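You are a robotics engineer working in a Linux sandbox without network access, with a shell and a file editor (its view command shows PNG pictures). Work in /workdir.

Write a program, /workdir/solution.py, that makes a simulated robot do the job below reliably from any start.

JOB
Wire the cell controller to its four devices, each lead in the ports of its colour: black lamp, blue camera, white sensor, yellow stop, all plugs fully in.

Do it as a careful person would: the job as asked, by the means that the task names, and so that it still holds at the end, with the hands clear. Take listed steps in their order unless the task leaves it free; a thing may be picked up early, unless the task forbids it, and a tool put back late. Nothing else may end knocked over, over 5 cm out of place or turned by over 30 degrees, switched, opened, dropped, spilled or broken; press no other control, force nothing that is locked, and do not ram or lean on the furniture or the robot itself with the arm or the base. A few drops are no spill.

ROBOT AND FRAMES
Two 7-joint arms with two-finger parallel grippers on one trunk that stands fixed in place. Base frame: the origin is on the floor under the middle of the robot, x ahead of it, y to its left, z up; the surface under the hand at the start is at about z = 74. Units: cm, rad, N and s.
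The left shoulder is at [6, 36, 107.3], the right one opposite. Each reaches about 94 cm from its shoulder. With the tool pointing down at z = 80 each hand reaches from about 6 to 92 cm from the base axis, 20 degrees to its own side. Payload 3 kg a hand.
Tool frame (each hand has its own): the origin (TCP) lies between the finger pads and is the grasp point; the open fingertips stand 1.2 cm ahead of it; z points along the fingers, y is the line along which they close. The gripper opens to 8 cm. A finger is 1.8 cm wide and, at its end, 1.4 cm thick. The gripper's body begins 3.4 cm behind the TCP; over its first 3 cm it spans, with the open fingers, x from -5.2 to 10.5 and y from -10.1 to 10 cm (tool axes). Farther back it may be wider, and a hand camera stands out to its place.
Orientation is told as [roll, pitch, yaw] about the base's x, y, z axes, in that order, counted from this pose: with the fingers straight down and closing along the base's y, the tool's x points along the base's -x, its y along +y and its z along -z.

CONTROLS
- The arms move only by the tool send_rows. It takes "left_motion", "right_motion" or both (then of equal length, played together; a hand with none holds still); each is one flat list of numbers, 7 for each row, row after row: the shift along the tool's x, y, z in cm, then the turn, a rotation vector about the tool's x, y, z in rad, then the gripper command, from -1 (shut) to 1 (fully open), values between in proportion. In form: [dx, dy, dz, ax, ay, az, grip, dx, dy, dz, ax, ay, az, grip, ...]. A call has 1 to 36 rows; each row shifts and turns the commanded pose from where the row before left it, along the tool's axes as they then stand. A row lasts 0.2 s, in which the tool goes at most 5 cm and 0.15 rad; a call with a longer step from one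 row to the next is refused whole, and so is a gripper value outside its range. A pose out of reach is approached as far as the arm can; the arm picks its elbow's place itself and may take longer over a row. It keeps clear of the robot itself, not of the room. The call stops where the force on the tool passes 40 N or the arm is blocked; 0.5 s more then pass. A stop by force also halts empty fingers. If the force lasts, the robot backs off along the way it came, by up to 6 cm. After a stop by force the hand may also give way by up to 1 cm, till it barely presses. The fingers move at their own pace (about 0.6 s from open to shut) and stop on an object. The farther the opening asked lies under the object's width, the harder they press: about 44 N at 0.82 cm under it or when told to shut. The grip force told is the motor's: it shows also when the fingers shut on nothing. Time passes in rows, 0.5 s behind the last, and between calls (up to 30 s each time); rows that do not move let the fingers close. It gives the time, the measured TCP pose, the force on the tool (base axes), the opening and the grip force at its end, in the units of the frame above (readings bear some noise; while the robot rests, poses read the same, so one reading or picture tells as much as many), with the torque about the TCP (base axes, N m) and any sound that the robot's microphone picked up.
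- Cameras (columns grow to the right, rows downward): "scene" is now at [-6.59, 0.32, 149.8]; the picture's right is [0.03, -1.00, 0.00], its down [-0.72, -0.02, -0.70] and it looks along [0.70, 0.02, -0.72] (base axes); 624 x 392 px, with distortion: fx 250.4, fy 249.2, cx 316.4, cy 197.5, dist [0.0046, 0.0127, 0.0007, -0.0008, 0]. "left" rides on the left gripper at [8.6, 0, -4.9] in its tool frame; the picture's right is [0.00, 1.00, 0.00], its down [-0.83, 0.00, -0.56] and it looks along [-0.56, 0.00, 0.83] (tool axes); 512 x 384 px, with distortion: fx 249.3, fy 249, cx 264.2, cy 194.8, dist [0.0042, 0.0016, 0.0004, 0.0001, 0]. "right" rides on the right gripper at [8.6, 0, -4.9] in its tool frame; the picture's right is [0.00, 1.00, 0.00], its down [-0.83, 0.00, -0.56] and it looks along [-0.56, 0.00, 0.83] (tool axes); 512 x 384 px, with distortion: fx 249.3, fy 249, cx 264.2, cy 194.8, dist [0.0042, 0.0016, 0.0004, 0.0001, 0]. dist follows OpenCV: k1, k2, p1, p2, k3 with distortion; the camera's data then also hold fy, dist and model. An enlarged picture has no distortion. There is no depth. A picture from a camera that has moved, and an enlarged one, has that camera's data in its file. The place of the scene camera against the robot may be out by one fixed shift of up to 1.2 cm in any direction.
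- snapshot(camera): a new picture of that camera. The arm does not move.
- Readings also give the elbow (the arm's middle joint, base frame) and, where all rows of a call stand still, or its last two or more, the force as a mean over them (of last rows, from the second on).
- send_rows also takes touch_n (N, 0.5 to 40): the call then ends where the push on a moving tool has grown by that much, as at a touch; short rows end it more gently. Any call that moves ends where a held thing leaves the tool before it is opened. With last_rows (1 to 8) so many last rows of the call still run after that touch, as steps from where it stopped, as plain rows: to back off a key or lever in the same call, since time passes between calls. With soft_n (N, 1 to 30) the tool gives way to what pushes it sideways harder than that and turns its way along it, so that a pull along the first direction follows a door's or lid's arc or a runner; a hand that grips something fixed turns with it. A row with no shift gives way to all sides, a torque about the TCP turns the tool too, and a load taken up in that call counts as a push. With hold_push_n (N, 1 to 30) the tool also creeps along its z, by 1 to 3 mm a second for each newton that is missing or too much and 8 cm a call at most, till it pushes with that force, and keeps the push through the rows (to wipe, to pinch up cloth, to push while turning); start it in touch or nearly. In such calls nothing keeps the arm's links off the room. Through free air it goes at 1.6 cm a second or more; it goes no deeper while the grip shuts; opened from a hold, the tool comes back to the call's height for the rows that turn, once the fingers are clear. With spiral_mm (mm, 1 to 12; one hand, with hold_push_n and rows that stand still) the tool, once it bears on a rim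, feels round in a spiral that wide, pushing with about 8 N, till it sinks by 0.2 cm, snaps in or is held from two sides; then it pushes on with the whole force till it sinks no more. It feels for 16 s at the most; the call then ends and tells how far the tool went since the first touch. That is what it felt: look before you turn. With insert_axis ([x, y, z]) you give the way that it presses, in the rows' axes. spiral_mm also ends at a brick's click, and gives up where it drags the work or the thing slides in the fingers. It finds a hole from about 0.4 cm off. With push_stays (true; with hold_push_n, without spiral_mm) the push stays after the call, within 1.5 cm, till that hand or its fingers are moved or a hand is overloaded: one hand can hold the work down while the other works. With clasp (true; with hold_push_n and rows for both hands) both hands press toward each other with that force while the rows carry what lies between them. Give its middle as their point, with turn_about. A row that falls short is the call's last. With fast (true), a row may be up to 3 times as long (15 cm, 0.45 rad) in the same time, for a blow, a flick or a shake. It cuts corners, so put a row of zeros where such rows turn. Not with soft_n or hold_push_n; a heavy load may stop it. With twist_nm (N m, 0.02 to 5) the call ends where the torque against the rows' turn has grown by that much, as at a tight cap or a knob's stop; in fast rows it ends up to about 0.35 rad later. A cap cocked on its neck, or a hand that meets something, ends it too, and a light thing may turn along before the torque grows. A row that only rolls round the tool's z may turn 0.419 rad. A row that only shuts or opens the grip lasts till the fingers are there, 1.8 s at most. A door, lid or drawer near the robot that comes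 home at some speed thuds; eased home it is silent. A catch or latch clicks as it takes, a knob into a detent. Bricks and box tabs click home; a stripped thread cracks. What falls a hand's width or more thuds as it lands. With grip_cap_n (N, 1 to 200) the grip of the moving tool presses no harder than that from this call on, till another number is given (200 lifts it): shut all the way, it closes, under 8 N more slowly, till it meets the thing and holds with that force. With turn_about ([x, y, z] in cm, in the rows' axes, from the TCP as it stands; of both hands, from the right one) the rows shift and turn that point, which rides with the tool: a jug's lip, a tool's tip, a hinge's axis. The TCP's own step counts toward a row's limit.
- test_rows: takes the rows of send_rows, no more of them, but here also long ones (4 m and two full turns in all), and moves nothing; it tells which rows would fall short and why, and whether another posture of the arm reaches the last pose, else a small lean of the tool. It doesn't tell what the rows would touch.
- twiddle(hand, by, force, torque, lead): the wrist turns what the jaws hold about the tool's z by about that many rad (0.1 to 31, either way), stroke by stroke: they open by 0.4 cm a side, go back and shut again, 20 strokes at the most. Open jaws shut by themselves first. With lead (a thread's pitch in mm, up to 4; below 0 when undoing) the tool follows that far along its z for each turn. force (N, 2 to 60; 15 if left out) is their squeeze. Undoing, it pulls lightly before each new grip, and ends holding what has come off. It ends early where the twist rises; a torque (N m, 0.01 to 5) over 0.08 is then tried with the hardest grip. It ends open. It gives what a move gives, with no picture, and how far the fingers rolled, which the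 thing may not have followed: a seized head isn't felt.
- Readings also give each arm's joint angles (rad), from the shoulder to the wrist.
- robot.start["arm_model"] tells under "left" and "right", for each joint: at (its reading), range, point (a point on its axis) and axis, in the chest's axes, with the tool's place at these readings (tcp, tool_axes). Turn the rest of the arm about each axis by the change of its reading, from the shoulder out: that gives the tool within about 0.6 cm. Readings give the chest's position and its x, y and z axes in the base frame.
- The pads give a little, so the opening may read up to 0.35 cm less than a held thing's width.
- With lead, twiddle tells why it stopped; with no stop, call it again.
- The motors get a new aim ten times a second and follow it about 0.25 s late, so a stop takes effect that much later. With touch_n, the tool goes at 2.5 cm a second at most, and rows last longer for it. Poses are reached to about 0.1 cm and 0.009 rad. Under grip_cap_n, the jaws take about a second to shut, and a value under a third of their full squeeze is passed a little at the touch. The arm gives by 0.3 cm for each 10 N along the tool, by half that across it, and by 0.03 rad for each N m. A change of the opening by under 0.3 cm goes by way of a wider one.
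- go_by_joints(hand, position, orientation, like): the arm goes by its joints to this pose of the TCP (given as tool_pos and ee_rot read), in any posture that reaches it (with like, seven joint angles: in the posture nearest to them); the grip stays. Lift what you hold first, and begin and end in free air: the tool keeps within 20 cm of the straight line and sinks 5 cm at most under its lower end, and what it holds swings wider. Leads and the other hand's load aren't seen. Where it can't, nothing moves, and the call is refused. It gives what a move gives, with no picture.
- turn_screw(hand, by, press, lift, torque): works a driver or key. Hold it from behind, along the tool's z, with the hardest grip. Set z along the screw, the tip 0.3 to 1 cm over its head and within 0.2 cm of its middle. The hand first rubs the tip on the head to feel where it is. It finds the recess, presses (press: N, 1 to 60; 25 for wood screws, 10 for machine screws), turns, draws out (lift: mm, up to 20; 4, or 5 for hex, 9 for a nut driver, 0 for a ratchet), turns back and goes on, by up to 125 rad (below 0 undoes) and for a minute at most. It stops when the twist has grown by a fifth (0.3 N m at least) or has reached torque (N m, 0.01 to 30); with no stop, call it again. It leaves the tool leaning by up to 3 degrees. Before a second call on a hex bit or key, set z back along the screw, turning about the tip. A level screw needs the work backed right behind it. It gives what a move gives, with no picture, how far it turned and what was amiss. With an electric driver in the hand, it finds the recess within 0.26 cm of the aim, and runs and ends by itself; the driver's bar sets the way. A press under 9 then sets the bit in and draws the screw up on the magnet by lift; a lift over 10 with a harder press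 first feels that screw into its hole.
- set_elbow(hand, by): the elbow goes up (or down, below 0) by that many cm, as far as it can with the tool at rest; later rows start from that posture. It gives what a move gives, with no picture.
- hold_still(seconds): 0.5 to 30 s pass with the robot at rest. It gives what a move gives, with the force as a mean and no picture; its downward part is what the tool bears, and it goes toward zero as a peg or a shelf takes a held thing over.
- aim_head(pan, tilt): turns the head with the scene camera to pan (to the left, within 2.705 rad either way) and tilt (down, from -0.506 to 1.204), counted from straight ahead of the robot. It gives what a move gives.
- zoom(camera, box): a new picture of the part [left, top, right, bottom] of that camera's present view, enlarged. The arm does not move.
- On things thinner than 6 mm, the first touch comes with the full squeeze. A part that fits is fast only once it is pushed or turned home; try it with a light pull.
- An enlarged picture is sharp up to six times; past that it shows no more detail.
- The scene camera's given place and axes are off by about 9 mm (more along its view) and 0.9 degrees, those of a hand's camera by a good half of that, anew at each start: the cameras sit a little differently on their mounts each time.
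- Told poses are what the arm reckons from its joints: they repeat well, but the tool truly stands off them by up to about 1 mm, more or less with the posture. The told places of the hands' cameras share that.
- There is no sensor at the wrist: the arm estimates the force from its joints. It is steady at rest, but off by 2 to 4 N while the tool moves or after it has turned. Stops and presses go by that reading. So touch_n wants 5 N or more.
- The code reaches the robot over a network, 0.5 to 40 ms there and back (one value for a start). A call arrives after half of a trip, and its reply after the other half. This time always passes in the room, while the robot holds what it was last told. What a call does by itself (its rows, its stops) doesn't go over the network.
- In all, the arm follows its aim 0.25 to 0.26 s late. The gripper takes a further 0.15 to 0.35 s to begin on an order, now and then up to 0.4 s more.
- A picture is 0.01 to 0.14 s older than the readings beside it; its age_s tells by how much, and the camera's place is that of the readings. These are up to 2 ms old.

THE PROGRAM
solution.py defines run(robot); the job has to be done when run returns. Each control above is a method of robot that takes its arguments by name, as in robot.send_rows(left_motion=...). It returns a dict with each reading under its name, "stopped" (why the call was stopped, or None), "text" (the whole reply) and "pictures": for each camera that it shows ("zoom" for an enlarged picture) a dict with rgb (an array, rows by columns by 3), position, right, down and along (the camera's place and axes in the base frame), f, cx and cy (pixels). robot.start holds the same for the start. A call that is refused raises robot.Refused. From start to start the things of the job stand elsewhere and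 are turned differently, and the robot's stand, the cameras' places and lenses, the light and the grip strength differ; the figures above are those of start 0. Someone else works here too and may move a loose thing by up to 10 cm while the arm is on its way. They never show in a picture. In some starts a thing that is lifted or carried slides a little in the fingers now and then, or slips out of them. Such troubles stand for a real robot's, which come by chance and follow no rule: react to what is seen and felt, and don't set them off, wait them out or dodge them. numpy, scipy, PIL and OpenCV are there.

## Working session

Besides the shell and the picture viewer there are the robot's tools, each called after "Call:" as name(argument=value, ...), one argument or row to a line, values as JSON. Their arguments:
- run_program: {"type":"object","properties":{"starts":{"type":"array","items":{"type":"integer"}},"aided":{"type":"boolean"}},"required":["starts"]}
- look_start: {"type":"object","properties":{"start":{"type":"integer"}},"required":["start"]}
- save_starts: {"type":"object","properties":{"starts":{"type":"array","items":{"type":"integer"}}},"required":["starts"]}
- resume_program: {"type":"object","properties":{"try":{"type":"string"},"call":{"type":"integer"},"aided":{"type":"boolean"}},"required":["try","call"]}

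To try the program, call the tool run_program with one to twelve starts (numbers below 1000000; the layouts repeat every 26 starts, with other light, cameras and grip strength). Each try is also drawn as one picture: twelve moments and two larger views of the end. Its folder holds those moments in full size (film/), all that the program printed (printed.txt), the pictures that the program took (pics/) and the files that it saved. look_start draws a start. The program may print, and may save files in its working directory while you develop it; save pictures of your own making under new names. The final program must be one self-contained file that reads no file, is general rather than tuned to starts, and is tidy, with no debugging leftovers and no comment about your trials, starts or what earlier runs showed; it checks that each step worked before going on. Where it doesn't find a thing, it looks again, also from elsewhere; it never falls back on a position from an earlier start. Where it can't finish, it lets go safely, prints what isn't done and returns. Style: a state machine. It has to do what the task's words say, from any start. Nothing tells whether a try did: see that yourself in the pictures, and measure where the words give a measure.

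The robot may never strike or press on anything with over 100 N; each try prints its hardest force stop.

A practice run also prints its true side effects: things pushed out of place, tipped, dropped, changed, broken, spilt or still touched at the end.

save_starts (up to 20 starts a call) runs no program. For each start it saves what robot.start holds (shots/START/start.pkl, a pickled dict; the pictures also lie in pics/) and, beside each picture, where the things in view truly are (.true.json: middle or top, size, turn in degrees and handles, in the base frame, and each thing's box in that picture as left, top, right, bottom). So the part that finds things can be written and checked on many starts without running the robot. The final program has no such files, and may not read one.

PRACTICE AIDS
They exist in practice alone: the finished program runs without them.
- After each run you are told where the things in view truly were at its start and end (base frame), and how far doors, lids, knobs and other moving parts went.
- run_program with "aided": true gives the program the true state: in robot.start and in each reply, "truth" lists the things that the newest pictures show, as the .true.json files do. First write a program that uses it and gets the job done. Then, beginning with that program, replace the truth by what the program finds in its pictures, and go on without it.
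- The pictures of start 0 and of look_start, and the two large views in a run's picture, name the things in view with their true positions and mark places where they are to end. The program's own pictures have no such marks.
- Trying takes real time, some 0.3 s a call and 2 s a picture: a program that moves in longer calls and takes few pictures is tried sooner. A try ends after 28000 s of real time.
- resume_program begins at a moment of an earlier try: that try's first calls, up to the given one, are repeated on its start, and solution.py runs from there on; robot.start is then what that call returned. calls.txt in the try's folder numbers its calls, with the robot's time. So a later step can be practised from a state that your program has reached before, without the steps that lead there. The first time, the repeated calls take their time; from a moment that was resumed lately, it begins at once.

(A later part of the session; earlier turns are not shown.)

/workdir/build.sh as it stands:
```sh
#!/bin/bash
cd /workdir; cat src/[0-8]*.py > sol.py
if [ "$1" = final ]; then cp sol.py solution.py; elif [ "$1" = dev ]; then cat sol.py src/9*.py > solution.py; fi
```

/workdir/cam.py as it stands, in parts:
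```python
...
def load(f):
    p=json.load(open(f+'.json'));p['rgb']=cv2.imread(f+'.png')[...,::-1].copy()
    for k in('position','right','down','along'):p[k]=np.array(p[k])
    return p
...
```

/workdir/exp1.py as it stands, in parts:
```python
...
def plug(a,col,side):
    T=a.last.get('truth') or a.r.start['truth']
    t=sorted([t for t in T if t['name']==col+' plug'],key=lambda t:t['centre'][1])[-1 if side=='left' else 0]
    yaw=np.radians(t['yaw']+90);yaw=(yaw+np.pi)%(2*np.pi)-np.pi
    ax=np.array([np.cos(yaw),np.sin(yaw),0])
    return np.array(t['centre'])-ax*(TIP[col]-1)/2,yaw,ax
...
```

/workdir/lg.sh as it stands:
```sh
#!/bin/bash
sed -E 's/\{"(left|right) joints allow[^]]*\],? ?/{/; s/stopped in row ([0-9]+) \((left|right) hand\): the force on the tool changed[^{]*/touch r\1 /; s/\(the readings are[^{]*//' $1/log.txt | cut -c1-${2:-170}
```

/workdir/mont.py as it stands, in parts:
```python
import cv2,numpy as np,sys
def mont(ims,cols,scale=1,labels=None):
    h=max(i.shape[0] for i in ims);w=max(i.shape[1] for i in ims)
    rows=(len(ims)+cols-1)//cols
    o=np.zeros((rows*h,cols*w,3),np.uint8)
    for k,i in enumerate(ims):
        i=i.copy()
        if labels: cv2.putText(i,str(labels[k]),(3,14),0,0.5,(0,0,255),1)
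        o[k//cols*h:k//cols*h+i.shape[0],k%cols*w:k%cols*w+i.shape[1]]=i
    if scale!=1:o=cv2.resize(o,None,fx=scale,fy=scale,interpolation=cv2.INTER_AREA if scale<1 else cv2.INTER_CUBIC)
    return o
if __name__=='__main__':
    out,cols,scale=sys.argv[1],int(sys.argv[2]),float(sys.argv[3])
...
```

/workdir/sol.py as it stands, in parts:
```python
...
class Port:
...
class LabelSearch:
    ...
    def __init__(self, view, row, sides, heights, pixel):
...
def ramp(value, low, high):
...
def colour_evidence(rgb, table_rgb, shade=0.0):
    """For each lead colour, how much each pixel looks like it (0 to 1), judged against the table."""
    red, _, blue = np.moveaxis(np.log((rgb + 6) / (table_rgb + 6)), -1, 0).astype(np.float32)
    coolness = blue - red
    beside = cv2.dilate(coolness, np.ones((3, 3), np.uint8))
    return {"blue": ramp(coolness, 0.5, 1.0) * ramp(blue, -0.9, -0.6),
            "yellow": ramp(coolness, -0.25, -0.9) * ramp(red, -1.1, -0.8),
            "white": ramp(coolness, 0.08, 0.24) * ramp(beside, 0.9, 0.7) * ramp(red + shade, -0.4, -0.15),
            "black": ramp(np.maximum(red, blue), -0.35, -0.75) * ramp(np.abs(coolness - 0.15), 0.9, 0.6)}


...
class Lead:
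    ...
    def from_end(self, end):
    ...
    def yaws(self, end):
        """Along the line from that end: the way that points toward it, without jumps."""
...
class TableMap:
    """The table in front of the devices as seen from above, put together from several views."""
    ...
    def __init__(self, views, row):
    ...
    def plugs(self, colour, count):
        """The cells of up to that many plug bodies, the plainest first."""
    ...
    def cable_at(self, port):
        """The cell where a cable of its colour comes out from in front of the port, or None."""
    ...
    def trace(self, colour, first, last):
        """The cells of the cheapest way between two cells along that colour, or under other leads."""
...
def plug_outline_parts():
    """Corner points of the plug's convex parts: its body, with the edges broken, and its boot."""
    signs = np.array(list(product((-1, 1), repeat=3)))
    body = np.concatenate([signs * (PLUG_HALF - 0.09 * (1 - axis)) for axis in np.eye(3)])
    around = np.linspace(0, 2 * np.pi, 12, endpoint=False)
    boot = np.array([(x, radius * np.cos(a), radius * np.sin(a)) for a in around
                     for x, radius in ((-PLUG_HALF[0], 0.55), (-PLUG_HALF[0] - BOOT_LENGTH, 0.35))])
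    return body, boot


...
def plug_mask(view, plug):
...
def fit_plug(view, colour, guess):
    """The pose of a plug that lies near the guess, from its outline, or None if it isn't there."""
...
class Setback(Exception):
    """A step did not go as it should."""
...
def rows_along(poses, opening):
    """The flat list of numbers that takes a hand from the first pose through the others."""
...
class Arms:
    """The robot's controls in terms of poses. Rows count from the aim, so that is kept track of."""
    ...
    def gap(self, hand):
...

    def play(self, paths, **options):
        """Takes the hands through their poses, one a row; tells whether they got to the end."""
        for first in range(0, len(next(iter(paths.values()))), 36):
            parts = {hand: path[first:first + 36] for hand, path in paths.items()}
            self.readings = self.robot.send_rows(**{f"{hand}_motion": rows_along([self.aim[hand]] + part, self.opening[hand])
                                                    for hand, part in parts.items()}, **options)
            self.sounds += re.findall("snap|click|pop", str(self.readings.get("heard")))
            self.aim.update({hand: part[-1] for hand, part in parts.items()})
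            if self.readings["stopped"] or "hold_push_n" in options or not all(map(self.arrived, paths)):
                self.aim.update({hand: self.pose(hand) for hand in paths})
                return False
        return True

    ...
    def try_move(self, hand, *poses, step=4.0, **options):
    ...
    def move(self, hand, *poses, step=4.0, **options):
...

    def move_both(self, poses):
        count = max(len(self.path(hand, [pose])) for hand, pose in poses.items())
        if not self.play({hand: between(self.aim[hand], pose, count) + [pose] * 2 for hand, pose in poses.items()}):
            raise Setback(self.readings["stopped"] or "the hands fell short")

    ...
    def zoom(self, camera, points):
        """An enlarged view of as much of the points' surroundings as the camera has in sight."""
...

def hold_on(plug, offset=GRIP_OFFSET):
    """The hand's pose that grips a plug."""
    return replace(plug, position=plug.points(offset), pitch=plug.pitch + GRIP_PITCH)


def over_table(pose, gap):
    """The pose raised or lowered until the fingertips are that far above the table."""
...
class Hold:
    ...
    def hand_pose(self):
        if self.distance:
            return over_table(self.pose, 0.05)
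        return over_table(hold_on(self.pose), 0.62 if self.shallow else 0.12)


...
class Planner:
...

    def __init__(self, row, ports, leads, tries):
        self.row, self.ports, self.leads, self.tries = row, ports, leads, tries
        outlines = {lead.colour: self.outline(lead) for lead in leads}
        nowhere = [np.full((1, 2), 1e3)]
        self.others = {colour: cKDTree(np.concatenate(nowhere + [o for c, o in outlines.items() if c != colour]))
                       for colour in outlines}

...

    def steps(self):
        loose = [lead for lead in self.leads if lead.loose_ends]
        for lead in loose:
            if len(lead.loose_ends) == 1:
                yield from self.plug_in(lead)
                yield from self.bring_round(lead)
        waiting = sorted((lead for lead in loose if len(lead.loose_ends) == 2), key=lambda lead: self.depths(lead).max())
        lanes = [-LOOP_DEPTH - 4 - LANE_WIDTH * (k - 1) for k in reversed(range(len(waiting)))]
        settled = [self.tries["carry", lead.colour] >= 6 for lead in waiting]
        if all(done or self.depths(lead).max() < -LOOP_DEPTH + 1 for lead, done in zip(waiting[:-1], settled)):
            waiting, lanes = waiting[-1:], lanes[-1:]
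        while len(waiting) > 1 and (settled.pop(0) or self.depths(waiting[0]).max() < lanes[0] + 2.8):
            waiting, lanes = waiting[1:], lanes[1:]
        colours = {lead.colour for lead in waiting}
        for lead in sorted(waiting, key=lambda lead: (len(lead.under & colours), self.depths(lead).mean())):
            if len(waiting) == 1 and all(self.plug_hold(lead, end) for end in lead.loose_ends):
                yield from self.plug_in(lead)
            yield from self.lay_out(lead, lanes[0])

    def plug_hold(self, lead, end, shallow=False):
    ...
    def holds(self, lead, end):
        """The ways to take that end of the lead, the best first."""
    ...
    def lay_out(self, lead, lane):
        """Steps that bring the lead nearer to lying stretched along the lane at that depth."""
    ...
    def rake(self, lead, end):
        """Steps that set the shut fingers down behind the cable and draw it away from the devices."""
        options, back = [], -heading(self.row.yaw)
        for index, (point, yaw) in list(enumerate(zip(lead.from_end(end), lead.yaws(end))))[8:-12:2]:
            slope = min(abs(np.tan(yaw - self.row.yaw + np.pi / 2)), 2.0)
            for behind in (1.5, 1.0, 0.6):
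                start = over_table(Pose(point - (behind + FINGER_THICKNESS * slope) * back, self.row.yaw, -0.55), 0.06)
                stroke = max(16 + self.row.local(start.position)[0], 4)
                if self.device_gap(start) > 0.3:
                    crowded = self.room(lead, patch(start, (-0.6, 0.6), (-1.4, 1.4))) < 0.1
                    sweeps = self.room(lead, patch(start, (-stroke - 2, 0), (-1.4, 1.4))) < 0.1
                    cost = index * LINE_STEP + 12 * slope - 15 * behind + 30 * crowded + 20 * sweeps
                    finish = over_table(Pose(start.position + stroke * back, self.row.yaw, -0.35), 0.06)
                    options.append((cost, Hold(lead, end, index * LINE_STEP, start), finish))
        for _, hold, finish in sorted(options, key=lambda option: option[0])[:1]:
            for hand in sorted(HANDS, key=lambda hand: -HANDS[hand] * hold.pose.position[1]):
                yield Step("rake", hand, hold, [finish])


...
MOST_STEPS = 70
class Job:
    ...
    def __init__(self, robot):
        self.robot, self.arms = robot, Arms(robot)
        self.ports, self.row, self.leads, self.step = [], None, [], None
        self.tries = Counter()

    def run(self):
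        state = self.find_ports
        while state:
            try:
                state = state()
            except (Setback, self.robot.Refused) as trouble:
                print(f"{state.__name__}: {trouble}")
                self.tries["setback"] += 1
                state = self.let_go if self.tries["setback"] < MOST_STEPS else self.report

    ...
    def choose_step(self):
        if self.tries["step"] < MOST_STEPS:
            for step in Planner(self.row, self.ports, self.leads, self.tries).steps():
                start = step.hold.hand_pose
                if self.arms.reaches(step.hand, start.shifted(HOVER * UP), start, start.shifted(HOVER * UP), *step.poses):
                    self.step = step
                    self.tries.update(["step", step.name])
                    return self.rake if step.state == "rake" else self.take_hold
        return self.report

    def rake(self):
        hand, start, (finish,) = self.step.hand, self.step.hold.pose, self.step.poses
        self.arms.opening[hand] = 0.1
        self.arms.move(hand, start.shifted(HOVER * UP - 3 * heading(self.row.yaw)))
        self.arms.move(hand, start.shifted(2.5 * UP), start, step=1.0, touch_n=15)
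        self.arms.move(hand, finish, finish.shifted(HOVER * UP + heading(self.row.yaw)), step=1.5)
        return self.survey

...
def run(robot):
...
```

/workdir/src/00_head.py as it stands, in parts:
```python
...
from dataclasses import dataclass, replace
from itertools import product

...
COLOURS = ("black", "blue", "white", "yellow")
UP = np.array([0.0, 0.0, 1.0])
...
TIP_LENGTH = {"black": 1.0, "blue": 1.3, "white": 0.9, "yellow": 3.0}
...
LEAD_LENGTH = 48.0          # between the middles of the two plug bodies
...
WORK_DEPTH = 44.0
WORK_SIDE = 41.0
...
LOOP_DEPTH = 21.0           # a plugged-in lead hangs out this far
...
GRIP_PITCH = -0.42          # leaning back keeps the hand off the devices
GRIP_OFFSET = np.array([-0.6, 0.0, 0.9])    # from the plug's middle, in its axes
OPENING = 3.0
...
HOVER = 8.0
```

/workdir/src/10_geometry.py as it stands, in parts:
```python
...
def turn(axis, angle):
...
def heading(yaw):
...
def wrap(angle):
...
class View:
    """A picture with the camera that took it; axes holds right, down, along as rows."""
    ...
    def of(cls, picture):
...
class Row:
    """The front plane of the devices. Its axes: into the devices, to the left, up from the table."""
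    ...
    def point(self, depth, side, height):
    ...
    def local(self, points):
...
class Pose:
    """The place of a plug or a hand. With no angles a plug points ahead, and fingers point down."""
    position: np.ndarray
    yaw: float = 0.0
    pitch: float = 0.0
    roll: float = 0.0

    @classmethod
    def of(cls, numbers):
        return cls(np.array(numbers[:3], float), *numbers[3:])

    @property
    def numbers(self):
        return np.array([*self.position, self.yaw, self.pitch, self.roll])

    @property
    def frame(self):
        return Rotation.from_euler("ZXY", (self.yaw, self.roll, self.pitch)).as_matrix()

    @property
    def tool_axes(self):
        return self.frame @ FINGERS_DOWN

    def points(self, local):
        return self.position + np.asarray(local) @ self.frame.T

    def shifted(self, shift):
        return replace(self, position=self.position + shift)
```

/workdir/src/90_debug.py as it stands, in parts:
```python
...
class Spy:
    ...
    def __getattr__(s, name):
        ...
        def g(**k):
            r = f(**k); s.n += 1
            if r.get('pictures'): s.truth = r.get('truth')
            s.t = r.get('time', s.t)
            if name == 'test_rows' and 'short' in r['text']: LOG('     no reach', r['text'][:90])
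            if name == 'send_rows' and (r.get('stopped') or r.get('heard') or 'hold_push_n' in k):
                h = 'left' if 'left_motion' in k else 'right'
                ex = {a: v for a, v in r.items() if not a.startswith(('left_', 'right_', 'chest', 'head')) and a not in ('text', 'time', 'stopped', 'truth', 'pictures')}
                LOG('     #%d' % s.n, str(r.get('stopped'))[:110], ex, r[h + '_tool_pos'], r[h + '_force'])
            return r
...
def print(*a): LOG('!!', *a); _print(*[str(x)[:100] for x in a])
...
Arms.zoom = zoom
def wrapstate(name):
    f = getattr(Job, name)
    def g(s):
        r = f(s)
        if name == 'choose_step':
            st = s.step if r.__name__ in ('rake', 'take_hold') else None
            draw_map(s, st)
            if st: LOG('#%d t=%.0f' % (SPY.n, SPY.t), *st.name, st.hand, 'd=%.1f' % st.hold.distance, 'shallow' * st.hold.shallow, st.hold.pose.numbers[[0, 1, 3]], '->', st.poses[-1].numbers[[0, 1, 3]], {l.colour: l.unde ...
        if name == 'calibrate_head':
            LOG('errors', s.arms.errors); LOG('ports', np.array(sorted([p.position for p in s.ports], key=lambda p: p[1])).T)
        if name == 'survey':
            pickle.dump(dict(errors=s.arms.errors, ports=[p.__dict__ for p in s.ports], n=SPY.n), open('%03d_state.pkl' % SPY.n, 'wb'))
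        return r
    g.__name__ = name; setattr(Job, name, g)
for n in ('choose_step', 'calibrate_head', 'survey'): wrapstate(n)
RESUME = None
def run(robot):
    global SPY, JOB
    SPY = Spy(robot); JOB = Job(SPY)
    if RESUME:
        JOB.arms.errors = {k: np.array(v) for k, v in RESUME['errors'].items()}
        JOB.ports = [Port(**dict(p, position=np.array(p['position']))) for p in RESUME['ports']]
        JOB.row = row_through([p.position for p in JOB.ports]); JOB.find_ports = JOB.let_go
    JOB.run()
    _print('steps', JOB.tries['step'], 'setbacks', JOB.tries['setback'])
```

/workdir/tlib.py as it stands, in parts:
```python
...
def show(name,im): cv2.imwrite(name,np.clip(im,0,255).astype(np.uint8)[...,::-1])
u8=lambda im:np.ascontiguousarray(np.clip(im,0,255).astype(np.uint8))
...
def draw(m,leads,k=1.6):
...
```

```bash
cd /workdir
cat > ed.py <<'E'
def edit(name,*pairs):
    import glob
    p=glob.glob(f'/workdir/src/{name}*')[0];s=open(p).read()
    for a,b in zip(pairs[::2],pairs[1::2]):
        if '…' in a:
            x,y=a.split('…');i=s.index(x);j=s.index(y,i+len(x)) if y else len(s);assert s.count(x)==1,x
            s=s[:i]+b+s[j:]
        else:
            assert s.count(a)==1,(s.count(a),a);s=s.replace(a,b)
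    open(p,'w').write(s)
E
python3 - <<'E'
from ed import edit
edit('00',"from itertools import product","from itertools import combinations, product","[-0.6, 0.0, 0.9])    # from the plug's middle, in its axes","[-0.7, 0.0, 1.0])    # from the plug's middle, in its axes")
edit('30','ramp(np.maximum(red, blue), -0.35, -0.75)','ramp(np.maximum(red, blue) + shade, -0.35, -0.75)',
'    def plugs(self…    def cable_at','''    def plugs(self, colour):
        """The cells of blobs of that colour and of a plug body's size, the plainest first."""
        radius = self.PIXEL * np.hypot(*np.mgrid[-18:19, -18:19])
        disc, ring = radius < 1.45, (radius > 2.6) & (radius < 3.6)
        cover = cv2.filter2D(self.evidence[colour], -1, disc / disc.sum() - ring / ring.sum(), borderType=cv2.BORDER_CONSTANT)
        cover, cells = cv2.GaussianBlur(cover, (0, 0), 1.5), []
        while len(cells) < 5 and cover.max() > 0.38:
            cells.append(np.unravel_index(cover.argmax(), cover.shape))
            cover[np.linalg.norm(self.points - self.points[cells[-1]], axis=-1) < 2.5] = 0
        return cells

''',
'        ends = [self.cable_at(port)…        points = self.points[cells]','''        for plugs in combinations(self.plugs(colour), 2 - len(filled)):
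            lead = self.lead_between(colour, filled, [self.cable_at(port) for port in filled] + list(plugs))
            if lead:
                return lead
        return None

    def lead_between(self, colour, filled, ends):
        cells = self.trace(colour, *ends)
''',
'        if not 0.5 * LEAD_LENGTH…            return None\n        stations','''        bare = sum(self.evidence.values())[cells] < 0.2
        if abs(run[-1] - LEAD_LENGTH) > 10 or self.evidence[colour][cells].mean() < 0.4 or bare.mean() > 0.1:
''')
edit('40','PLUG_HALF - 0.09 * (1 - axis)','PLUG_HALF - 0.01 - 0.12 * (1 - axis)',
'    area = max(…','''
    def moved(change):
        return Pose(guess.position + (change[0], change[1], 0), guess.yaw + change[2])

    def cost(change):
        mask = plug_mask(view, moved(change))
        return -cv2.mean(evidence, mask)[0] * cv2.countNonZero(mask)

    shifts = np.arange(-1.5, 1.6, 0.5)
    change = np.array(min(product(shifts, shifts, [0.0]), key=cost))
    for size in (0.3, 0.1):
        change = minimize(cost, change, method="Nelder-Mead",
                          options={"initial_simplex": change + size * np.eye(4, 3), "xatol": 0.004, "fatol": 2.0}).x
    return moved(change) if cv2.mean(evidence, plug_mask(view, moved(change)))[0] > 0.15 else None
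''')
E
./build.sh; cat > t2.py <<'E'
from tlib import *
import glob,sys
ims=[];E={}
for f in sorted(sum((glob.glob(d+'/*_hover.pkl') for d in sys.argv[1:]),[])):
    d=pickle.load(open(f,'rb'));v=View(**dict(d['view'],rgb=d['view']['rgb'].astype(np.float32)));c=d['colour']
    p=fit_plug(v,c,Pose.of(d['guess']));im=u8(v.rgb);bad=p is None
    tr=[t for t in d['truth'] or [] if t['name']==c+' plug']
    if p:
        m=plug_mask(v,p);cv2.drawContours(im,cv2.findContours(m,0,1)[0],-1,(255,0,0),1)
        if tr:
            tr=min(tr,key=lambda t:np.linalg.norm(t['centre']-p.position));y=np.radians(tr['yaw']+90)
            tab=np.median(v.rgb[m==0],axis=0);ev=colour_evidence(cv2.GaussianBlur(v.rgb,(0,0),1),tab,.35)[c][m>0].mean()
            e=np.r_[(p.position-tr['centre']+heading(y)*(TIP_LENGTH[c]-1)/2)@turn('z',y),wrap(p.yaw-y),ev];E.setdefault(c,[]).append(e);bad=abs(e[:2]).max()>.3 or abs(e[3])>.08 or ev<.8
    if bad:print(f,c,p and e);ims.append(im[20:364,86:426])
for c in E:print(c,len(E[c]),np.mean(E[c],0),np.std(E[c],0))
if ims:show('v/a.png',mont(ims[:18],6,.75))
E
python3 t2.py runs/009_start0 runs/009_start2
```

```text
runs/009_start0/110_hover.pkl black None
runs/009_start0/130_hover.pkl black None
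runs/009_start0/194_hover.pkl black None
runs/009_start0/209_hover.pkl black None
runs/009_start2/074_hover.pkl black [-0.252  0.076  0.     0.021  0.726]
runs/009_start2/137_hover.pkl white [ 0.125  0.144  0.    -0.011  0.768]
runs/009_start2/184_hover.pkl black None
runs/009_start2/200_hover.pkl black None
runs/009_start2/215_hover.pkl black None
runs/009_start2/225_hover.pkl black None
yellow 4 [-0.113  0.068  0.     0.009  0.942] [0.06  0.046 0.    0.006 0.005]
blue 5 [-0.08   0.103  0.     0.003  0.922] [0.058 0.035 0.    0.019 0.009]
white 6 [ 0.062  0.131 -0.033 -0.002  0.853] [0.061 0.027 0.047 0.008 0.046]
black 1 [-0.252  0.076  0.     0.021  0.726] [0. 0. 0. 0. 0.]
```

```bash
cd /workdir && python3 - <<'E'
from ed import edit
edit('30','ramp(np.maximum(red, blue) + shade, -0.35, -0.75) * ramp(np.abs(coolness - 0.15), 0.9, 0.6)','ramp(coolness - red - shade, 0.5, 0.9) * ramp(blue, -0.2, -0.45) * ramp(np.abs(coolness), 1.0, 0.75)')
edit('50','''            self.readings = self.robot.send_rows(…    def arrived''','''            self.send(parts, **options)
            if not self.readings["stopped"] and not all(map(self.arrived, paths)):
                self.send({hand: part[-1:] * 3 for hand, part in parts.items()})
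            if self.readings["stopped"] or not all(map(self.arrived, paths)):
                self.aim.update({hand: self.pose(hand) for hand in paths})
                return False
        return True

    def send(self, paths, **options):
        self.readings = self.robot.send_rows(**{f"{hand}_motion": rows_along([self.aim[hand]] + path, self.opening[hand])
                                                for hand, path in paths.items()}, **options)
        self.sounds += re.findall("snap|pop", str(self.readings.get("heard")))
        self.aim.update({hand: path[-1] for hand, path in paths.items()})

    def feel_in(self, hand, way, force, reach):
        """Pushes the held plug that way, feeling round for the hole within reach (mm)."""
        self.send({hand: [self.aim[hand]] * 2}, hold_push_n=force, spiral_mm=reach,
                  insert_axis=[float(number) for number in way @ self.aim[hand].tool_axes])
        self.aim[hand] = self.pose(hand)

''',
'''    def move_both''','''    def approach(self, hand, pose, way, **options):
        """Comes to the pose along that way, making up on the last stretch for the arm's friction."""
        near = pose.shifted(-0.6 * way)
        self.move(hand, pose.shifted(-1.5 * way), near, step=1.0, **options)
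        self.move(hand, pose.shifted(near.position - self.pose(hand).position), step=0.3, **options)

    def move_both''',
'''    def play(self''','''    def holds(self, hand):
        return self.gap(hand) > self.opening[hand] + 0.12

    def play(self''')
edit('60','''            return over_table(self.pose, 0.05)
        return over_table(hold_on(self.pose), 0.62 if self.shallow else 0.12)''','''            return over_table(self.pose, 0.22 if self.pose.pitch else 0.13)
        return over_table(hold_on(self.pose), 0.65) if self.shallow else hold_on(self.pose)''',
'''    def __init__(self, row, ports, leads, tries):
        self.row, self.ports, self.leads, self.tries = row, ports, leads, tries''','''    def __init__(self, row, ports, leads, history):
        self.row, self.ports, self.leads, self.history = row, ports, leads, history''',
'''    @property
    def name(self):
        return self.state, self.hold.lead.colour
''','''    @property
    def name(self):
        return self.state, self.hold.lead.colour

    def repeats(self, other):
        return (self.name == other.name and np.linalg.norm(self.hold.pose.position - other.hold.pose.position) < 1.5
                and np.linalg.norm(self.poses[-1].position - other.poses[-1].position) < 3)
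''',
'''    def steps(self):
''','''    def steps(self):
        """The steps to try; those that have come to nothing before go last."""
        steps = list(self.all_steps())
        return sorted(steps, key=lambda step: sum(map(step.repeats, self.history)) // 2)

    def all_steps(self):
''',
'''settled = [self.tries["carry", lead.colour] >= 6 for lead in waiting]''','''settled = [sum(step.name == ("carry", lead.colour) for step in self.history) >= 8 for lead in waiting]''',
'''            yield from self.lay_out(lead, lanes[0])
''','''            yield from self.lay_out(lead, lanes[0] if len(waiting) > 1 else self.free_lane(lead))

    def free_lane(self, lead):
        """The depth nearest to the devices at which the lead can lie clear of the others."""
        depths = np.arange(-LOOP_DEPTH + 2.5, -WORK_DEPTH + 4, -1.0)
        room = self.room(lead, self.row.point(depths[:, None], np.arange(-WORK_SIDE, WORK_SIDE), 0.0))
        return depths[np.argmax(np.minimum(room, 5) + 0.1 * depths)]
''',
'''self.row.yaw, -0.55), 0.06)''','''self.row.yaw, -0.55), 0.22)''','''self.row.yaw, -0.35), 0.06)''','''self.row.yaw, -0.35), 0.22)''',
'def hold_on(plug, offset=GRIP_OFFSET):','def hold_on(plug):','plug.points(offset)','plug.points(GRIP_OFFSET)')
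edit('70','''        self.ports, self.row, self.leads, self.step = [], None, [], None
''','''        self.ports, self.row, self.leads = [], None, []
        self.step, self.history = None, []
''',
'''        if self.tries["step"] < MOST_STEPS:''','''        if len(self.history) < MOST_STEPS:''','self.leads, self.tries)','self.leads, self.history)',
'''self.tries.update(["step", step.name])''','''self.history.append(step)''',
'state = self.let_go if self.tries','state = self.put_back if self.tries',
'''        self.arms.move(hand, start.shifted(HOVER * UP - 3 * heading(self.row.yaw)))
        self.arms.move(hand, start.shifted(2.5 * UP), start, step=1.0, touch_n=15)
''','''        self.arms.move(hand, start.shifted(HOVER * UP - 3 * heading(self.row.yaw)), start.shifted(2.5 * UP - heading(self.row.yaw)))
        self.arms.approach(hand, start, -UP, touch_n=15)
''',
'''            hold.pose = Pose(plug.position, plug.yaw)…    def let_go''','''            hold.pose = plug
        self.arms.move(hand, hold.hand_pose.shifted(2.5 * UP))
        self.arms.approach(hand, hold.hand_pose, -UP, touch_n=15)
        self.arms.set_opening(hand, 0.2 if hold.distance else 0.0)
        low, high = (0.35, 0.7) if hold.distance else (1.15, 1.8)
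        if not low < self.arms.gap(hand) < high:
            self.arms.set_opening(hand, OPENING)
            raise Setback(f"the fingers did not shut on the {hold.lead.colour} lead alone")
        return getattr(self, self.step.state)

    def lifted(self):
        pose = self.arms.aim[self.step.hand]
        return pose.shifted(HOVER * UP - 2 * heading(pose.yaw))

    def set_down(self, pose):
        self.arms.move(self.step.hand, pose.shifted(HOVER * UP - 2 * heading(pose.yaw)), pose.shifted(1.5 * UP), step=2.5)
        self.arms.try_move(self.step.hand, pose.shifted(0.45 * UP), step=0.4, touch_n=10)

    def carry(self):
        self.arms.move(self.step.hand, self.lifted(), step=2.5)
        self.set_down(self.step.poses[0])
        return self.let_go

    def plug_in(self):
        hand, port, (way_in, home) = self.step.hand, self.step.port, self.step.poses
        ahead = heading(self.row.yaw)
        home = home.shifted((self.arms.pose(hand).position - self.step.hold.hand_pose.position) * UP)
        before = home.shifted(-(TIP_LENGTH[port.colour] + 0.6) * ahead)
        self.arms.move(hand, self.lifted(), way_in, before.shifted(-2.5 * ahead), step=2.5)
        self.arms.approach(hand, before, ahead, touch_n=15)
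        self.arms.zoom(hand, self.arms.aim[hand].points([(-1, -3, -0.5), (-1, 3, -0.5)]))
        self.arms.sounds.clear()
        self.arms.feel_in(hand, ahead, 20, 7)
        short = (home.position - self.arms.pose(hand).position) @ ahead
        if self.arms.sounds[-1:] != ["snap"]:
            raise Setback(f"the {port.colour} plug stopped {short:.1f} cm short")
        port.filled = True
        return self.let_go

    def put_back(self):
        """Lays what the hand still holds down where it was taken from."""
        if self.step and self.step.state != "rake" and self.arms.holds(self.step.hand):
            pose = self.arms.aim[self.step.hand]
            clear = pose.shifted(-max(self.row.local(pose.position)[0] + 8, 0) * heading(self.row.yaw))
            try:
                self.arms.move(self.step.hand, clear, over_table(clear, HOVER), step=1.5)
                self.set_down(self.step.hold.hand_pose)
            except Setback as trouble:
                print(f"put_back: {trouble}")
        return self.let_go

''')
edit('90',"JOB.tries['step']","len(JOB.history)","RESUME = None\n","RESUME = None\nMOST_STEPS = 30\n",
"and a not in ('text',","and not a.startswith(('left ', 'right ', 'stop')) and a not in ('text',","str(r.get('stopped'))[:110]","re.sub(r'stopped in |\\(\\w+ hand\\): |the force on the tool ', '', str(r.get('stopped')))[:45]",
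"def wrapstate","""_arr = Arms.arrived
def arrived(s, h):
    r = _arr(s, h)
    if not r: LOG('     #%d miss' % SPY.n, s.pose(h).numbers - s.aim[h].numbers)
    return r
Arms.arrived = arrived
_so = Arms.set_opening
def set_opening(s, h, o):
    _so(s, h, o)
    if o < 1 and not 1.58 < s.gap(h) < 1.66: LOG('     gap', s.gap(h), 'z', s.pose(h).position[2])
Arms.set_opening = set_opening
def wrapstate""")
E
./build.sh dev;python3 t2.py runs/009_start0 runs/009_start2; cat > t4.py <<'E'
from tlib import *
import glob,sys
def LV(d):return View(**dict(d,rgb=d['rgb'].astype(np.float32)))
ims=[];n=0
for f in sorted(sum((glob.glob(d) for d in sys.argv[1:]),[])):
    d=pickle.load(open(f,'rb'));V=[LV(v) for v in d['views']];row=Row(*d['row']);P=[Port(**p) for p in d['ports']]
    m=TableMap(V,row);n+=1
    lost=[p.colour for p in P if p.filled and not m.cable_at(p)]
    L=[m.lead(c,[p for p in P if p.colour==c and p.filled and m.cable_at(p)]) for c in COLOURS];bad=[c for c,l in zip(COLOURS,L) if l is None]
    for l in filter(None,L):
        for e in l.loose_ends:
            p=l.from_end(e)[0];tr=[t for t in d['truth'] or [] if t['name']==l.colour+' plug']
            if len(tr)==2:
                tr=min(tr,key=lambda t:np.linalg.norm(t['centre']-p));ty=np.radians(tr['yaw']+90);c=tr['centre']-heading(ty)*(TIP_LENGTH[l.colour]-1)/2
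                if np.linalg.norm((p-c)[:2])>.9 or abs(wrap(l.yaws(e)[0]-ty))>.3:bad.append((l.colour,(p-c)[:2].round(1),round(wrap(l.yaws(e)[0]-ty),2)))
    if bad or lost:print(f,bad,lost);ims.append(draw(m,L))
print(n,'maps')
if ims:show('v/a.png',mont(ims[:8],2))
E
python3 t4.py 'runs/009_start*/[0-3]*_map.pkl'
```

```text
runs/009_start2/137_hover.pkl white [ 0.125  0.144  0.    -0.011  0.768]
yellow 4 [-0.113  0.068  0.     0.009  0.942] [0.06  0.046 0.    0.006 0.005]
blue 5 [-0.08   0.103  0.     0.003  0.922] [0.058 0.035 0.    0.019 0.009]
black 9 [-0.138  0.066  0.     0.008  0.92 ] [0.048 0.071 0.    0.016 0.01 ]
white 6 [ 0.062  0.131 -0.033 -0.002  0.853] [0.061 0.027 0.047 0.008 0.046]
65 maps
```

Call:
run_program(
  starts=[1,13,14,15],
  aided=true,
)

```text
start 1: the program ran to its end; ended at 479 s after 342 calls; force stops 0; side effects: none; picture: runs/011_start1/film.png
truly, at the start (base frame, cm): yellow lead middle [66.4, -13.1, 74.3]; yellow plug middle [71.2, 11.4, 74.7], turned -10.0 degrees; yellow plug middle [60.4, -37.4, 74.7], turned 167.0 degrees; blue lead middle [53.9, -1.5, 74.3]; blue plug middle [57.5, 22.3, 74.7], turned -8.0 degrees; blue plug middle [50.6, -25.5, 74.7], turned 172.0 degrees; black lead middle [63.6, 2.0, 74.3]; black plug middle [61.5, 25.9, 74.7], turned 5.0 degrees; black plug middle [65.7, -21.8, 74.9], turned -175.0 degrees; white lead middle [73.0, -0.3, 74.3]; white plug middle [76.0, 23.5, 74.7], turned -7.0 degrees; white plug middle [70.3, -24.1, 74.7], turned 173.0 degrees
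truly, at the end (base frame, cm): yellow lead middle [64.5, -16.5, 76.2]; yellow plug middle [76.5, -3.0, 78.0], turned -90.0 degrees; yellow plug middle [76.5, -30.0, 78.0], turned -90.0 degrees; blue lead middle [63.2, 14.5, 76.3]; blue plug middle [75.6, 20.0, 77.9], turned -90.0 degrees; blue plug middle [75.6, 8.7, 78.0], turned -90.0 degrees; black lead middle [64.5, 16.9, 76.4]; black plug middle [75.4, 30.0, 78.0], turned 10.0 degrees; black plug middle [75.5, 3.0, 78.0], turned 165.0 degrees; white lead middle [63.4, -14.4, 75.7]; white plug middle [75.5, -8.7, 78.0], turned -90.0 degrees; white plug middle [75.5, -20.0, 78.0], turned -90.0 degrees; palm cover middle [57.0, -52.9, 74.4], turned -2.0 degrees; thumb nut middle [67.5, -51.5, 74.7], turned 90.0 degrees; gripper palm middle [55.7, -65.0, 76.0], turned -87.0 degrees; thumb nut middle [73.7, -51.5, 74.7], turned 90.0 degrees
take_hold: the fingers did not shut on the white lead alone
carry: the left hand fell short
plug_in: stopped in row 8 (right hand): the held thing left the tool; the commanded pose is now the 
All eight plugs are in.
steps 22 setbacks 3

start 13: the program ran to its end; ended at 585 s after 420 calls; force stops 1, the hardest at 40 N; side effects: none; picture: runs/011_start13/film.png
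truly, at the start (base frame, cm): yellow lead middle [67.4, -12.9, 74.3]; yellow plug middle [73.3, 11.4, 74.7], turned -16.0 degrees; yellow plug middle [61.2, -37.2, 74.7], turned 169.0 degrees; blue lead middle [64.0, -6.7, 74.4]; blue plug middle [60.3, 17.1, 74.7], turned 9.0 degrees; blue plug middle [69.1, -30.3, 74.7], turned -168.0 degrees; black lead middle [69.3, 7.6, 74.4]; black plug middle [74.6, 30.8, 74.7], turned -9.0 degrees; black plug middle [59.3, -13.8, 74.7], turned 141.0 degrees; white lead middle [72.4, -1.4, 74.3]; white plug middle [71.9, 22.5, 74.8], turned 7.0 degrees; white plug middle [72.5, -25.3, 74.7], turned -180.0 degrees; palm cover middle [57.0, -52.9, 74.4], turned -2.0 degrees; thumb nut middle [67.5, -51.5, 74.7], turned 90.0 degrees
truly, at the end (base frame, cm): yellow lead middle [39.4, -9.1, 74.4]; yellow plug middle [39.3, 15.9, 74.7], turned -2.0 degrees; yellow plug middle [39.4, -34.0, 74.7], turned 179.0 degrees; blue lead middle [42.6, -5.6, 74.3]; blue plug middle [41.2, 17.7, 74.7], turned 21.0 degrees; blue plug middle [38.0, -29.0, 74.7], turned 170.0 degrees; black lead middle [64.5, 15.7, 75.9]; black plug middle [75.5, 30.0, 78.0], turned -89.0 degrees; black plug middle [75.4, 3.1, 77.9], turned -92.0 degrees; white lead middle [63.5, -2.4, 75.1]; white plug middle [59.8, 20.6, 74.9], turned -16.0 degrees; white plug middle [75.4, -19.9, 77.9], turned -93.0 degrees; palm cover middle [57.0, -52.9, 74.4], turned -2.0 degrees; thumb nut middle [67.5, -51.5, 74.7], turned 90.0 degrees; gripper palm middle [55.7, -65.0, 76.0], turned -87.0 degrees; thumb nut middle [73.7, -51.5, 74.7], turned 90.0 degrees
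carry: the right hand fell short
carry: the right hand fell short
take_hold: the right hand fell short
carry: the left hand fell short
carry: the left hand fell short
take_hold: the white plug isn't where it was seen
take_hold: the white plug isn't where it was seen
take_hold: the white plug isn't where it was seen
take_hold: the white plug isn't where it was seen
Not done: these plugs are not in their ports: white, yellow, yellow, blue, blue.
steps 30 setbacks 9

start 14: the program ran to its end; ended at 708 s after 487 calls; force stops 0; side effects: none; picture: runs/011_start14/film.png
truly, at the start (base frame, cm): yellow lead middle [52.3, 5.8, 74.3]; yellow plug middle [49.5, 30.6, 74.7], turned 6.0 degrees; yellow plug middle [54.7, -19.1, 74.7], turned -174.0 degrees; blue lead middle [57.5, -4.2, 74.3]; blue plug middle [58.0, 19.9, 74.7], turned -1.0 degrees; blue plug middle [57.3, -28.4, 74.7], turned 179.0 degrees; black lead middle [69.1, 11.6, 74.3]; black plug middle [72.4, 35.4, 74.7], turned -8.0 degrees; black plug middle [65.6, -12.1, 74.7], turned 172.0 degrees; white lead middle [73.5, -11.4, 74.3]; white plug middle [76.0, 12.0, 74.7], turned -17.0 degrees; white plug middle [76.4, -35.0, 74.7], turned -170.0 degrees; thumb nut middle [67.5, -51.5, 74.7], turned 90.0 degrees; palm cover middle [57.0, -52.9, 74.4], turned -2.0 degrees; thumb nut middle [73.7, -51.5, 74.7], turned 90.0 degrees
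truly, at the end (base frame, cm): yellow lead middle [64.5, -16.5, 76.1]; yellow plug middle [76.5, -3.0, 78.0], turned -90.0 degrees; yellow plug middle [76.5, -30.0, 78.0], turned -90.0 degrees; blue lead middle [63.3, 14.7, 75.9]; blue plug middle [75.6, 20.0, 78.0], turned -90.0 degrees; blue plug middle [75.7, 8.7, 78.0], turned -90.0 degrees; black lead middle [64.5, 16.5, 75.8]; black plug middle [75.4, 30.0, 77.9], turned -90.0 degrees; black plug middle [75.5, 3.0, 78.0], turned -90.0 degrees; white lead middle [63.4, -14.6, 75.6]; white plug middle [75.4, -8.7, 78.0], turned -90.0 degrees; white plug middle [75.4, -20.0, 77.9], turned -89.0 degrees; palm cover middle [57.0, -52.9, 74.4], turned -2.0 degrees; thumb nut middle [67.5, -51.5, 74.7], turned 90.0 degrees; gripper palm middle [55.7, -65.0, 76.0], turned -87.0 degrees; thumb nut middle [73.7, -51.5, 74.7], turned 90.0 degrees
carry: the left hand fell short
carry: the left hand fell short
carry: the left hand fell short
carry: the left hand fell short
carry: the left hand fell short
carry: the left hand fell short
carry: the left hand fell short
carry: the right hand fell short
carry: the right hand fell short
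carry: the right hand fell short
carry: the right hand fell short
plug_in: the yellow plug stopped 0.9 cm short
All eight plugs are in.
steps 29 setbacks 12

start 15: the program ran to its end; ended at 490 s after 348 calls; force stops 0; side effects: none; picture: runs/011_start15/film.png
truly, at the start (base frame, cm): yellow lead middle [52.7, -1.2, 74.3]; yellow plug middle [50.8, 23.7, 74.7], turned 4.0 degrees; yellow plug middle [54.4, -26.2, 74.7], turned -176.0 degrees; blue lead middle [58.2, -0.5, 74.3]; blue plug middle [57.3, 23.6, 74.7], turned 3.0 degrees; blue plug middle [59.5, -24.6, 74.7], turned -177.0 degrees; black lead middle [74.2, -14.1, 74.3]; black plug middle [75.4, 9.8, 74.7], turned -7.0 degrees; black plug middle [74.8, -38.0, 74.7], turned -178.0 degrees; white lead middle [72.3, -2.1, 74.3]; white plug middle [74.2, 21.8, 74.7], turned -6.0 degrees; white plug middle [70.7, -26.0, 74.7], turned 176.0 degrees
truly, at the end (base frame, cm): yellow lead middle [64.5, -21.5, 76.2]; yellow plug middle [76.5, -8.0, 78.0], turned -90.0 degrees; yellow plug middle [76.5, -35.0, 78.0], turned -90.0 degrees; blue lead middle [63.3, 9.8, 75.9]; blue plug middle [75.6, 15.0, 78.0], turned -90.0 degrees; blue plug middle [75.6, 3.7, 78.0], turned -90.0 degrees; black lead middle [64.5, 11.5, 75.9]; black plug middle [75.5, 25.0, 78.0], turned -90.0 degrees; black plug middle [75.5, -2.0, 78.0], turned -90.0 degrees; white lead middle [63.4, -19.5, 75.7]; white plug middle [75.4, -13.6, 78.0], turned -90.0 degrees; white plug middle [75.4, -25.0, 78.0], turned -90.0 degrees; palm cover middle [57.0, -57.9, 74.4], turned -2.0 degrees; thumb nut middle [67.5, -56.5, 74.7], turned 90.0 degrees; thumb nut middle [73.7, -56.5, 74.7], turned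 90.0 degrees; gripper palm middle [55.7, -70.0, 76.0], turned -87.0 degrees
carry: the right hand fell short
carry: the right hand fell short
carry: the right hand fell short
All eight plugs are in.
steps 21 setbacks 3
```

```bash
cd /workdir && cat > lg.sh <<'E'
#!/bin/bash
grep -v -E "^errors|^ports|^ \[|  fit \[" $1/log.txt | sed -E 's/ +/ /g; s/row 2 it sank and bears again, or is held fro//; s/the (left|right) tool went since the first touch/went/' | cut -c1-${2:-150}
E
./lg.sh runs/011_start13; python3 mont.py v/a.png 4 0.82 $(ls runs/011_start13/map*.png | head -28)
```

```text
#21 t=22 carry blue left d=0.0 [60.62 17.13 1.76] -> [39.02 19.4 1.57] {'black': {'white'}, 'blue': {'black'}, 'white': {'yellow'}, 'yellow': {'blue',
 gap 1.66 z 75.79
 #30 row 3 changed by as much as was asked; the co {} [39.06, 19.34, 75.76] [0.6, -0.3, 0.3]
#36 t=44 carry blue right d=7.5 [ 59.88 -13.86 -0.93] -> [ 39.08 -21.3 -1.57] {'black': {'white'}, 'blue': {'black'}, 'white': {'yellow'}, 'yellow': {
 gap 0.39 z 75.34
#50 t=64 carry yellow right d=0.0 [ 61.7 -35.47 -1.45] -> [ 39.09 -33.2 -1.57] {'black': {'white'}, 'blue': {'black'}, 'white': {'yellow'}} 
 gap 1.66 z 75.62
 #59 row 3 changed by as much as was asked; the co {} [39.07, -33.21, 75.62] [0.7, -1.3, 1.1]
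#65 t=84 carry yellow left d=5.0 [61.42 2.11 0.79] -> [39.03 10.2 1.57] {'black': {'white'}, 'blue': {'black'}, 'white': {'yellow'}} 
 gap 0.39 z 75.37
#79 t=104 carry white left d=13.0 [63.82 8.15 1.15] -> [52.03 7.12 1.57] {'black': {'white'}, 'blue': {'yellow', 'black'}, 'yellow': {'blue'}} 
 gap 0.41 z 75.31
#93 t=124 carry white right d=5.0 [ 67.47 -19.26 -0.8 ] -> [ 52.08 -24.98 -1.57] {'black': {'white'}, 'blue': {'yellow', 'black'}, 'yellow': {'blue'}}
 gap 0.39 z 75.38
 #100 miss [ 0.02 1.34 5.62 -0. 0.01 -0. ]
 #101 miss [0.02 1.34 5.59 0. 0.01 0. ]
!! carry: the right hand fell short
#110 t=147 carry white right d=5.0 [ 67.46 -19.04 -0.79] -> [ 52.08 -24.78 -1.57] {'black': {'white'}, 'blue': {'yellow', 'black'}, 'yellow': {'blue'}
 gap 0.39 z 75.37
 #117 miss [-0. 1.55 5.62 0.01 0.01 -0.01]
 #118 miss [-0.01 1.53 5.6 0.01 0.01 -0.01]
!! carry: the right hand fell short
#127 t=169 rake white right d=4.0 [ 71.4 -19.93 0. ] -> [ 61.07 -19.94 0. ] {'black': {'white'}, 'blue': {'yellow', 'black'}, 'yellow': {'blue'}} 
#135 t=181 carry white right d=0.0 [ 64.08 -26.07 -0.97] -> [ 52.09 -29.08 -1.57] {'black': {'white'}, 'blue': {'yellow', 'black'}, 'yellow': {'blue'}
 #138 miss [ 0.49 -0.28 4.77 0.04 -0. -0. ]
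 #139 miss [ 0.47 -0.29 4.77 0.04 -0. -0. ]
!! take_hold: the right hand fell short
#145 t=192 carry white right d=0.0 [ 64.08 -26.07 -0.97] -> [ 52.09 -29.08 -1.57] {'black': {'white'}, 'blue': {'yellow', 'black'}, 'yellow': {'blue'}
 gap 1.66 z 75.67
 #154 row 3 changed by as much as was asked; the co {} [52.11, -29.04, 75.66] [-0.5, -0.7, 0.7]
#160 t=210 carry black left d=17.5 [66.91 14.55 0.85] -> [58.53 12.23 1.57] {'black': {'white'}, 'blue': {'yellow', 'black'}, 'yellow': {'blue', 'blac
 gap 0.41 z 75.39
 #167 miss [ 3.2 -0.64 6.72 -0.33 0.01 0. ]
 #168 miss [ 3.2 -0.62 6.68 -0.33 0.01 0. ]
!! carry: the left hand fell short
#177 t=232 carry black left d=16.5 [67.11 15.05 0.87] -> [58.53 12.63 1.57] {'black': {'white'}, 'blue': {'yellow', 'black'}, 'yellow': {'blue'}} 
 gap 0.39 z 75.34
 #184 miss [ 3.39 -0.53 6.51 -0.32 0.01 0.01]
 #185 miss [ 3.39 -0.57 6.54 -0.32 0.01 0.01]
!! carry: the left hand fell short
 no reach right hand would fall short: row 4, 5, 6, 7 (row 4: joint 7 at its end (1 is at the should
#195 t=252 carry black right d=5.0 [48.1 -1.94 3.73] -> [ 58.57 -14.87 4.71] {'black': {'white'}, 'blue': {'yellow', 'black'}, 'yellow': {'blue'}} 
 gap 0.41 z 75.28
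#210 t=280 carry white left d=0.0 [51.42 17.72 2.13] -> [52.01 21.32 1.57] {'black': {'white'}, 'blue': {'yellow', 'black'}, 'white': {'black'}, 'yell
 gap 1.66 z 75.7
 #219 row 3 changed by as much as was asked; the co {} [52.01, 21.21, 75.82] [0.2, -1.7, 0.1]
#225 t=300 carry black left d=9.5 [66.19 16.77 1.08] -> [58.52 15.23 1.57] {'black': {'white'}, 'blue': {'yellow', 'black'}, 'white': {'black'}, 'yell
 gap 0.39 z 75.37
#239 t=318 carry black right d=0.0 shallow [ 58.27 -20.47 -1.01] -> [ 58.58 -23.67 -1.57] {'black': {'white'}, 'blue': {'yellow', 'black'}, 'white': {
#254 t=336 plug_in black left d=0.0 [59.21 23.33 1.31] -> [74.8 30.16 0. ] {'black': {'white'}, 'blue': {'yellow', 'black'}, 'white': {'black'}, 'yell
 held true off [ 0.15 -0.16 0.02] -89.0 90 [77.3, 78.7] gap 1.66
 #265  {'went': [0.7, 0.03, 0.05], 'heard': 'snap'} [74.67, 30.16, 79.02] [2.9, -0.3, -0.8]
#271 t=359 carry black right d=0.0 shallow [56.86 -8.88 -1.44] -> [51.79 1.77 -1.2 ] {'black': {'white'}, 'blue': {'yellow', 'black'}, 'white': {'blac
#286 t=378 plug_in black left d=0.0 [52.04 0.92 -1.15] -> [74.84 3.16 0. ] {'black': {'white'}, 'blue': {'yellow', 'black'}, 'yellow': {'blue'}} 
 held true off [ 0.06 -0.18 -0. ] -90.0 94 [77.0, 78.7] gap 1.63
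 #297  {'went': [0.62, 0.0, 0.1], 'heard': 'snap'} [74.68, 3.12, 78.95] [1.8, 0.0, -1.7]
#303 t=402 plug_in white right d=0.0 [ 54.87 -19.68 -1.77] -> [ 74.87 -19.87 0. ] {'blue': {'yellow', 'black'}, 'white': {'black'}, 'yellow': {'blue'}
 gap 1.66 z 75.77
 held true off [ 0.07 -0.02 -0.59] -90.0 110 [75.8, 78.8] gap 1.61
 #314  {'went': [0.93, -0.12, 0.51], 'heard': 'snap'} [75.08, -20.03, 79.39] [-0.7, -0.1, 1.6]
#320 t=442 carry white left d=0.0 shallow [59.01 20.53 1.7 ] -> [54.78 8.47 1.2 ] {'blue': {'yellow', 'black'}, 'white': {'black'}, 'yellow': {'blue'}
#335 t=460 plug_in white right d=0.0 [55.22 18.32 2.12] -> [74.86 -8.54 0. ] {'blue': {'yellow', 'black'}, 'white': {'black'}, 'yellow': {'blue'}} 
 fit None moved None 0.1s
!! take_hold: the white plug isn't where it was seen
#343 t=473 plug_in white right d=0.0 [55.22 18.32 2.12] -> [74.86 -8.54 0. ] {'blue': {'yellow', 'black'}, 'white': {'black'}, 'yellow': {'blue'}} 
 fit None moved None 0.1s
!! take_hold: the white plug isn't where it was seen
#351 t=484 carry white left d=0.0 [55.22 18.32 2.12] -> [54.78 7.47 1.2 ] {'blue': {'yellow', 'black'}, 'white': {'black'}, 'yellow': {'blue'}} 
 fit None moved None 0.1s
!! take_hold: the white plug isn't where it was seen
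#359 t=495 carry white left d=0.0 [55.22 18.32 2.12] -> [54.78 7.47 1.2 ] {'blue': {'yellow', 'black'}, 'white': {'black'}, 'yellow': {'blue'}} 
 fit None moved None 0.1s
!! take_hold: the white plug isn't where it was seen
#367 t=506 rake white left d=21.0 [67.03 0.37 0. ] -> [61.04 0.36 0. ] {'blue': {'yellow', 'black'}, 'white': {'black'}, 'yellow': {'blue'}} 
#375 t=520 carry white left d=0.0 shallow [60.61 20.93 1.36] -> [54.78 8.47 1.2 ] {'blue': {'yellow', 'black'}, 'white': {'black'}, 'yellow': {'blue'}
 #381 row 1 passed its limit at 40 N (the readings {} [59.95, 19.92, 76.23] [-0.5, -0.1, 0.3]
 gap 1.79 z 76.23
#390 t=538 carry white left d=0.0 shallow [60.61 21.13 1.36] -> [54.78 8.47 1.2 ] {'blue': {'yellow', 'black'}, 'white': {'black'}, 'yellow': {'blue'}
 gap 1.66 z 76.19
#405 t=559 rake white left d=21.0 [67.42 0.79 0. ] -> [61.04 0.78 0. ] {'blue': {'yellow', 'black'}, 'white': {'black'}, 'yellow': {'blue'}} 
#413 t=573 rake white left d=17.0 [63.54 4.75 0. ] -> [59.54 4.75 0. ] {'blue': {'yellow', 'black'}, 'white': {'black'}, 'yellow': {'blue'}} 
!! Not done: these plugs are not in their ports: white, yellow, yellow, blue, blue.
```

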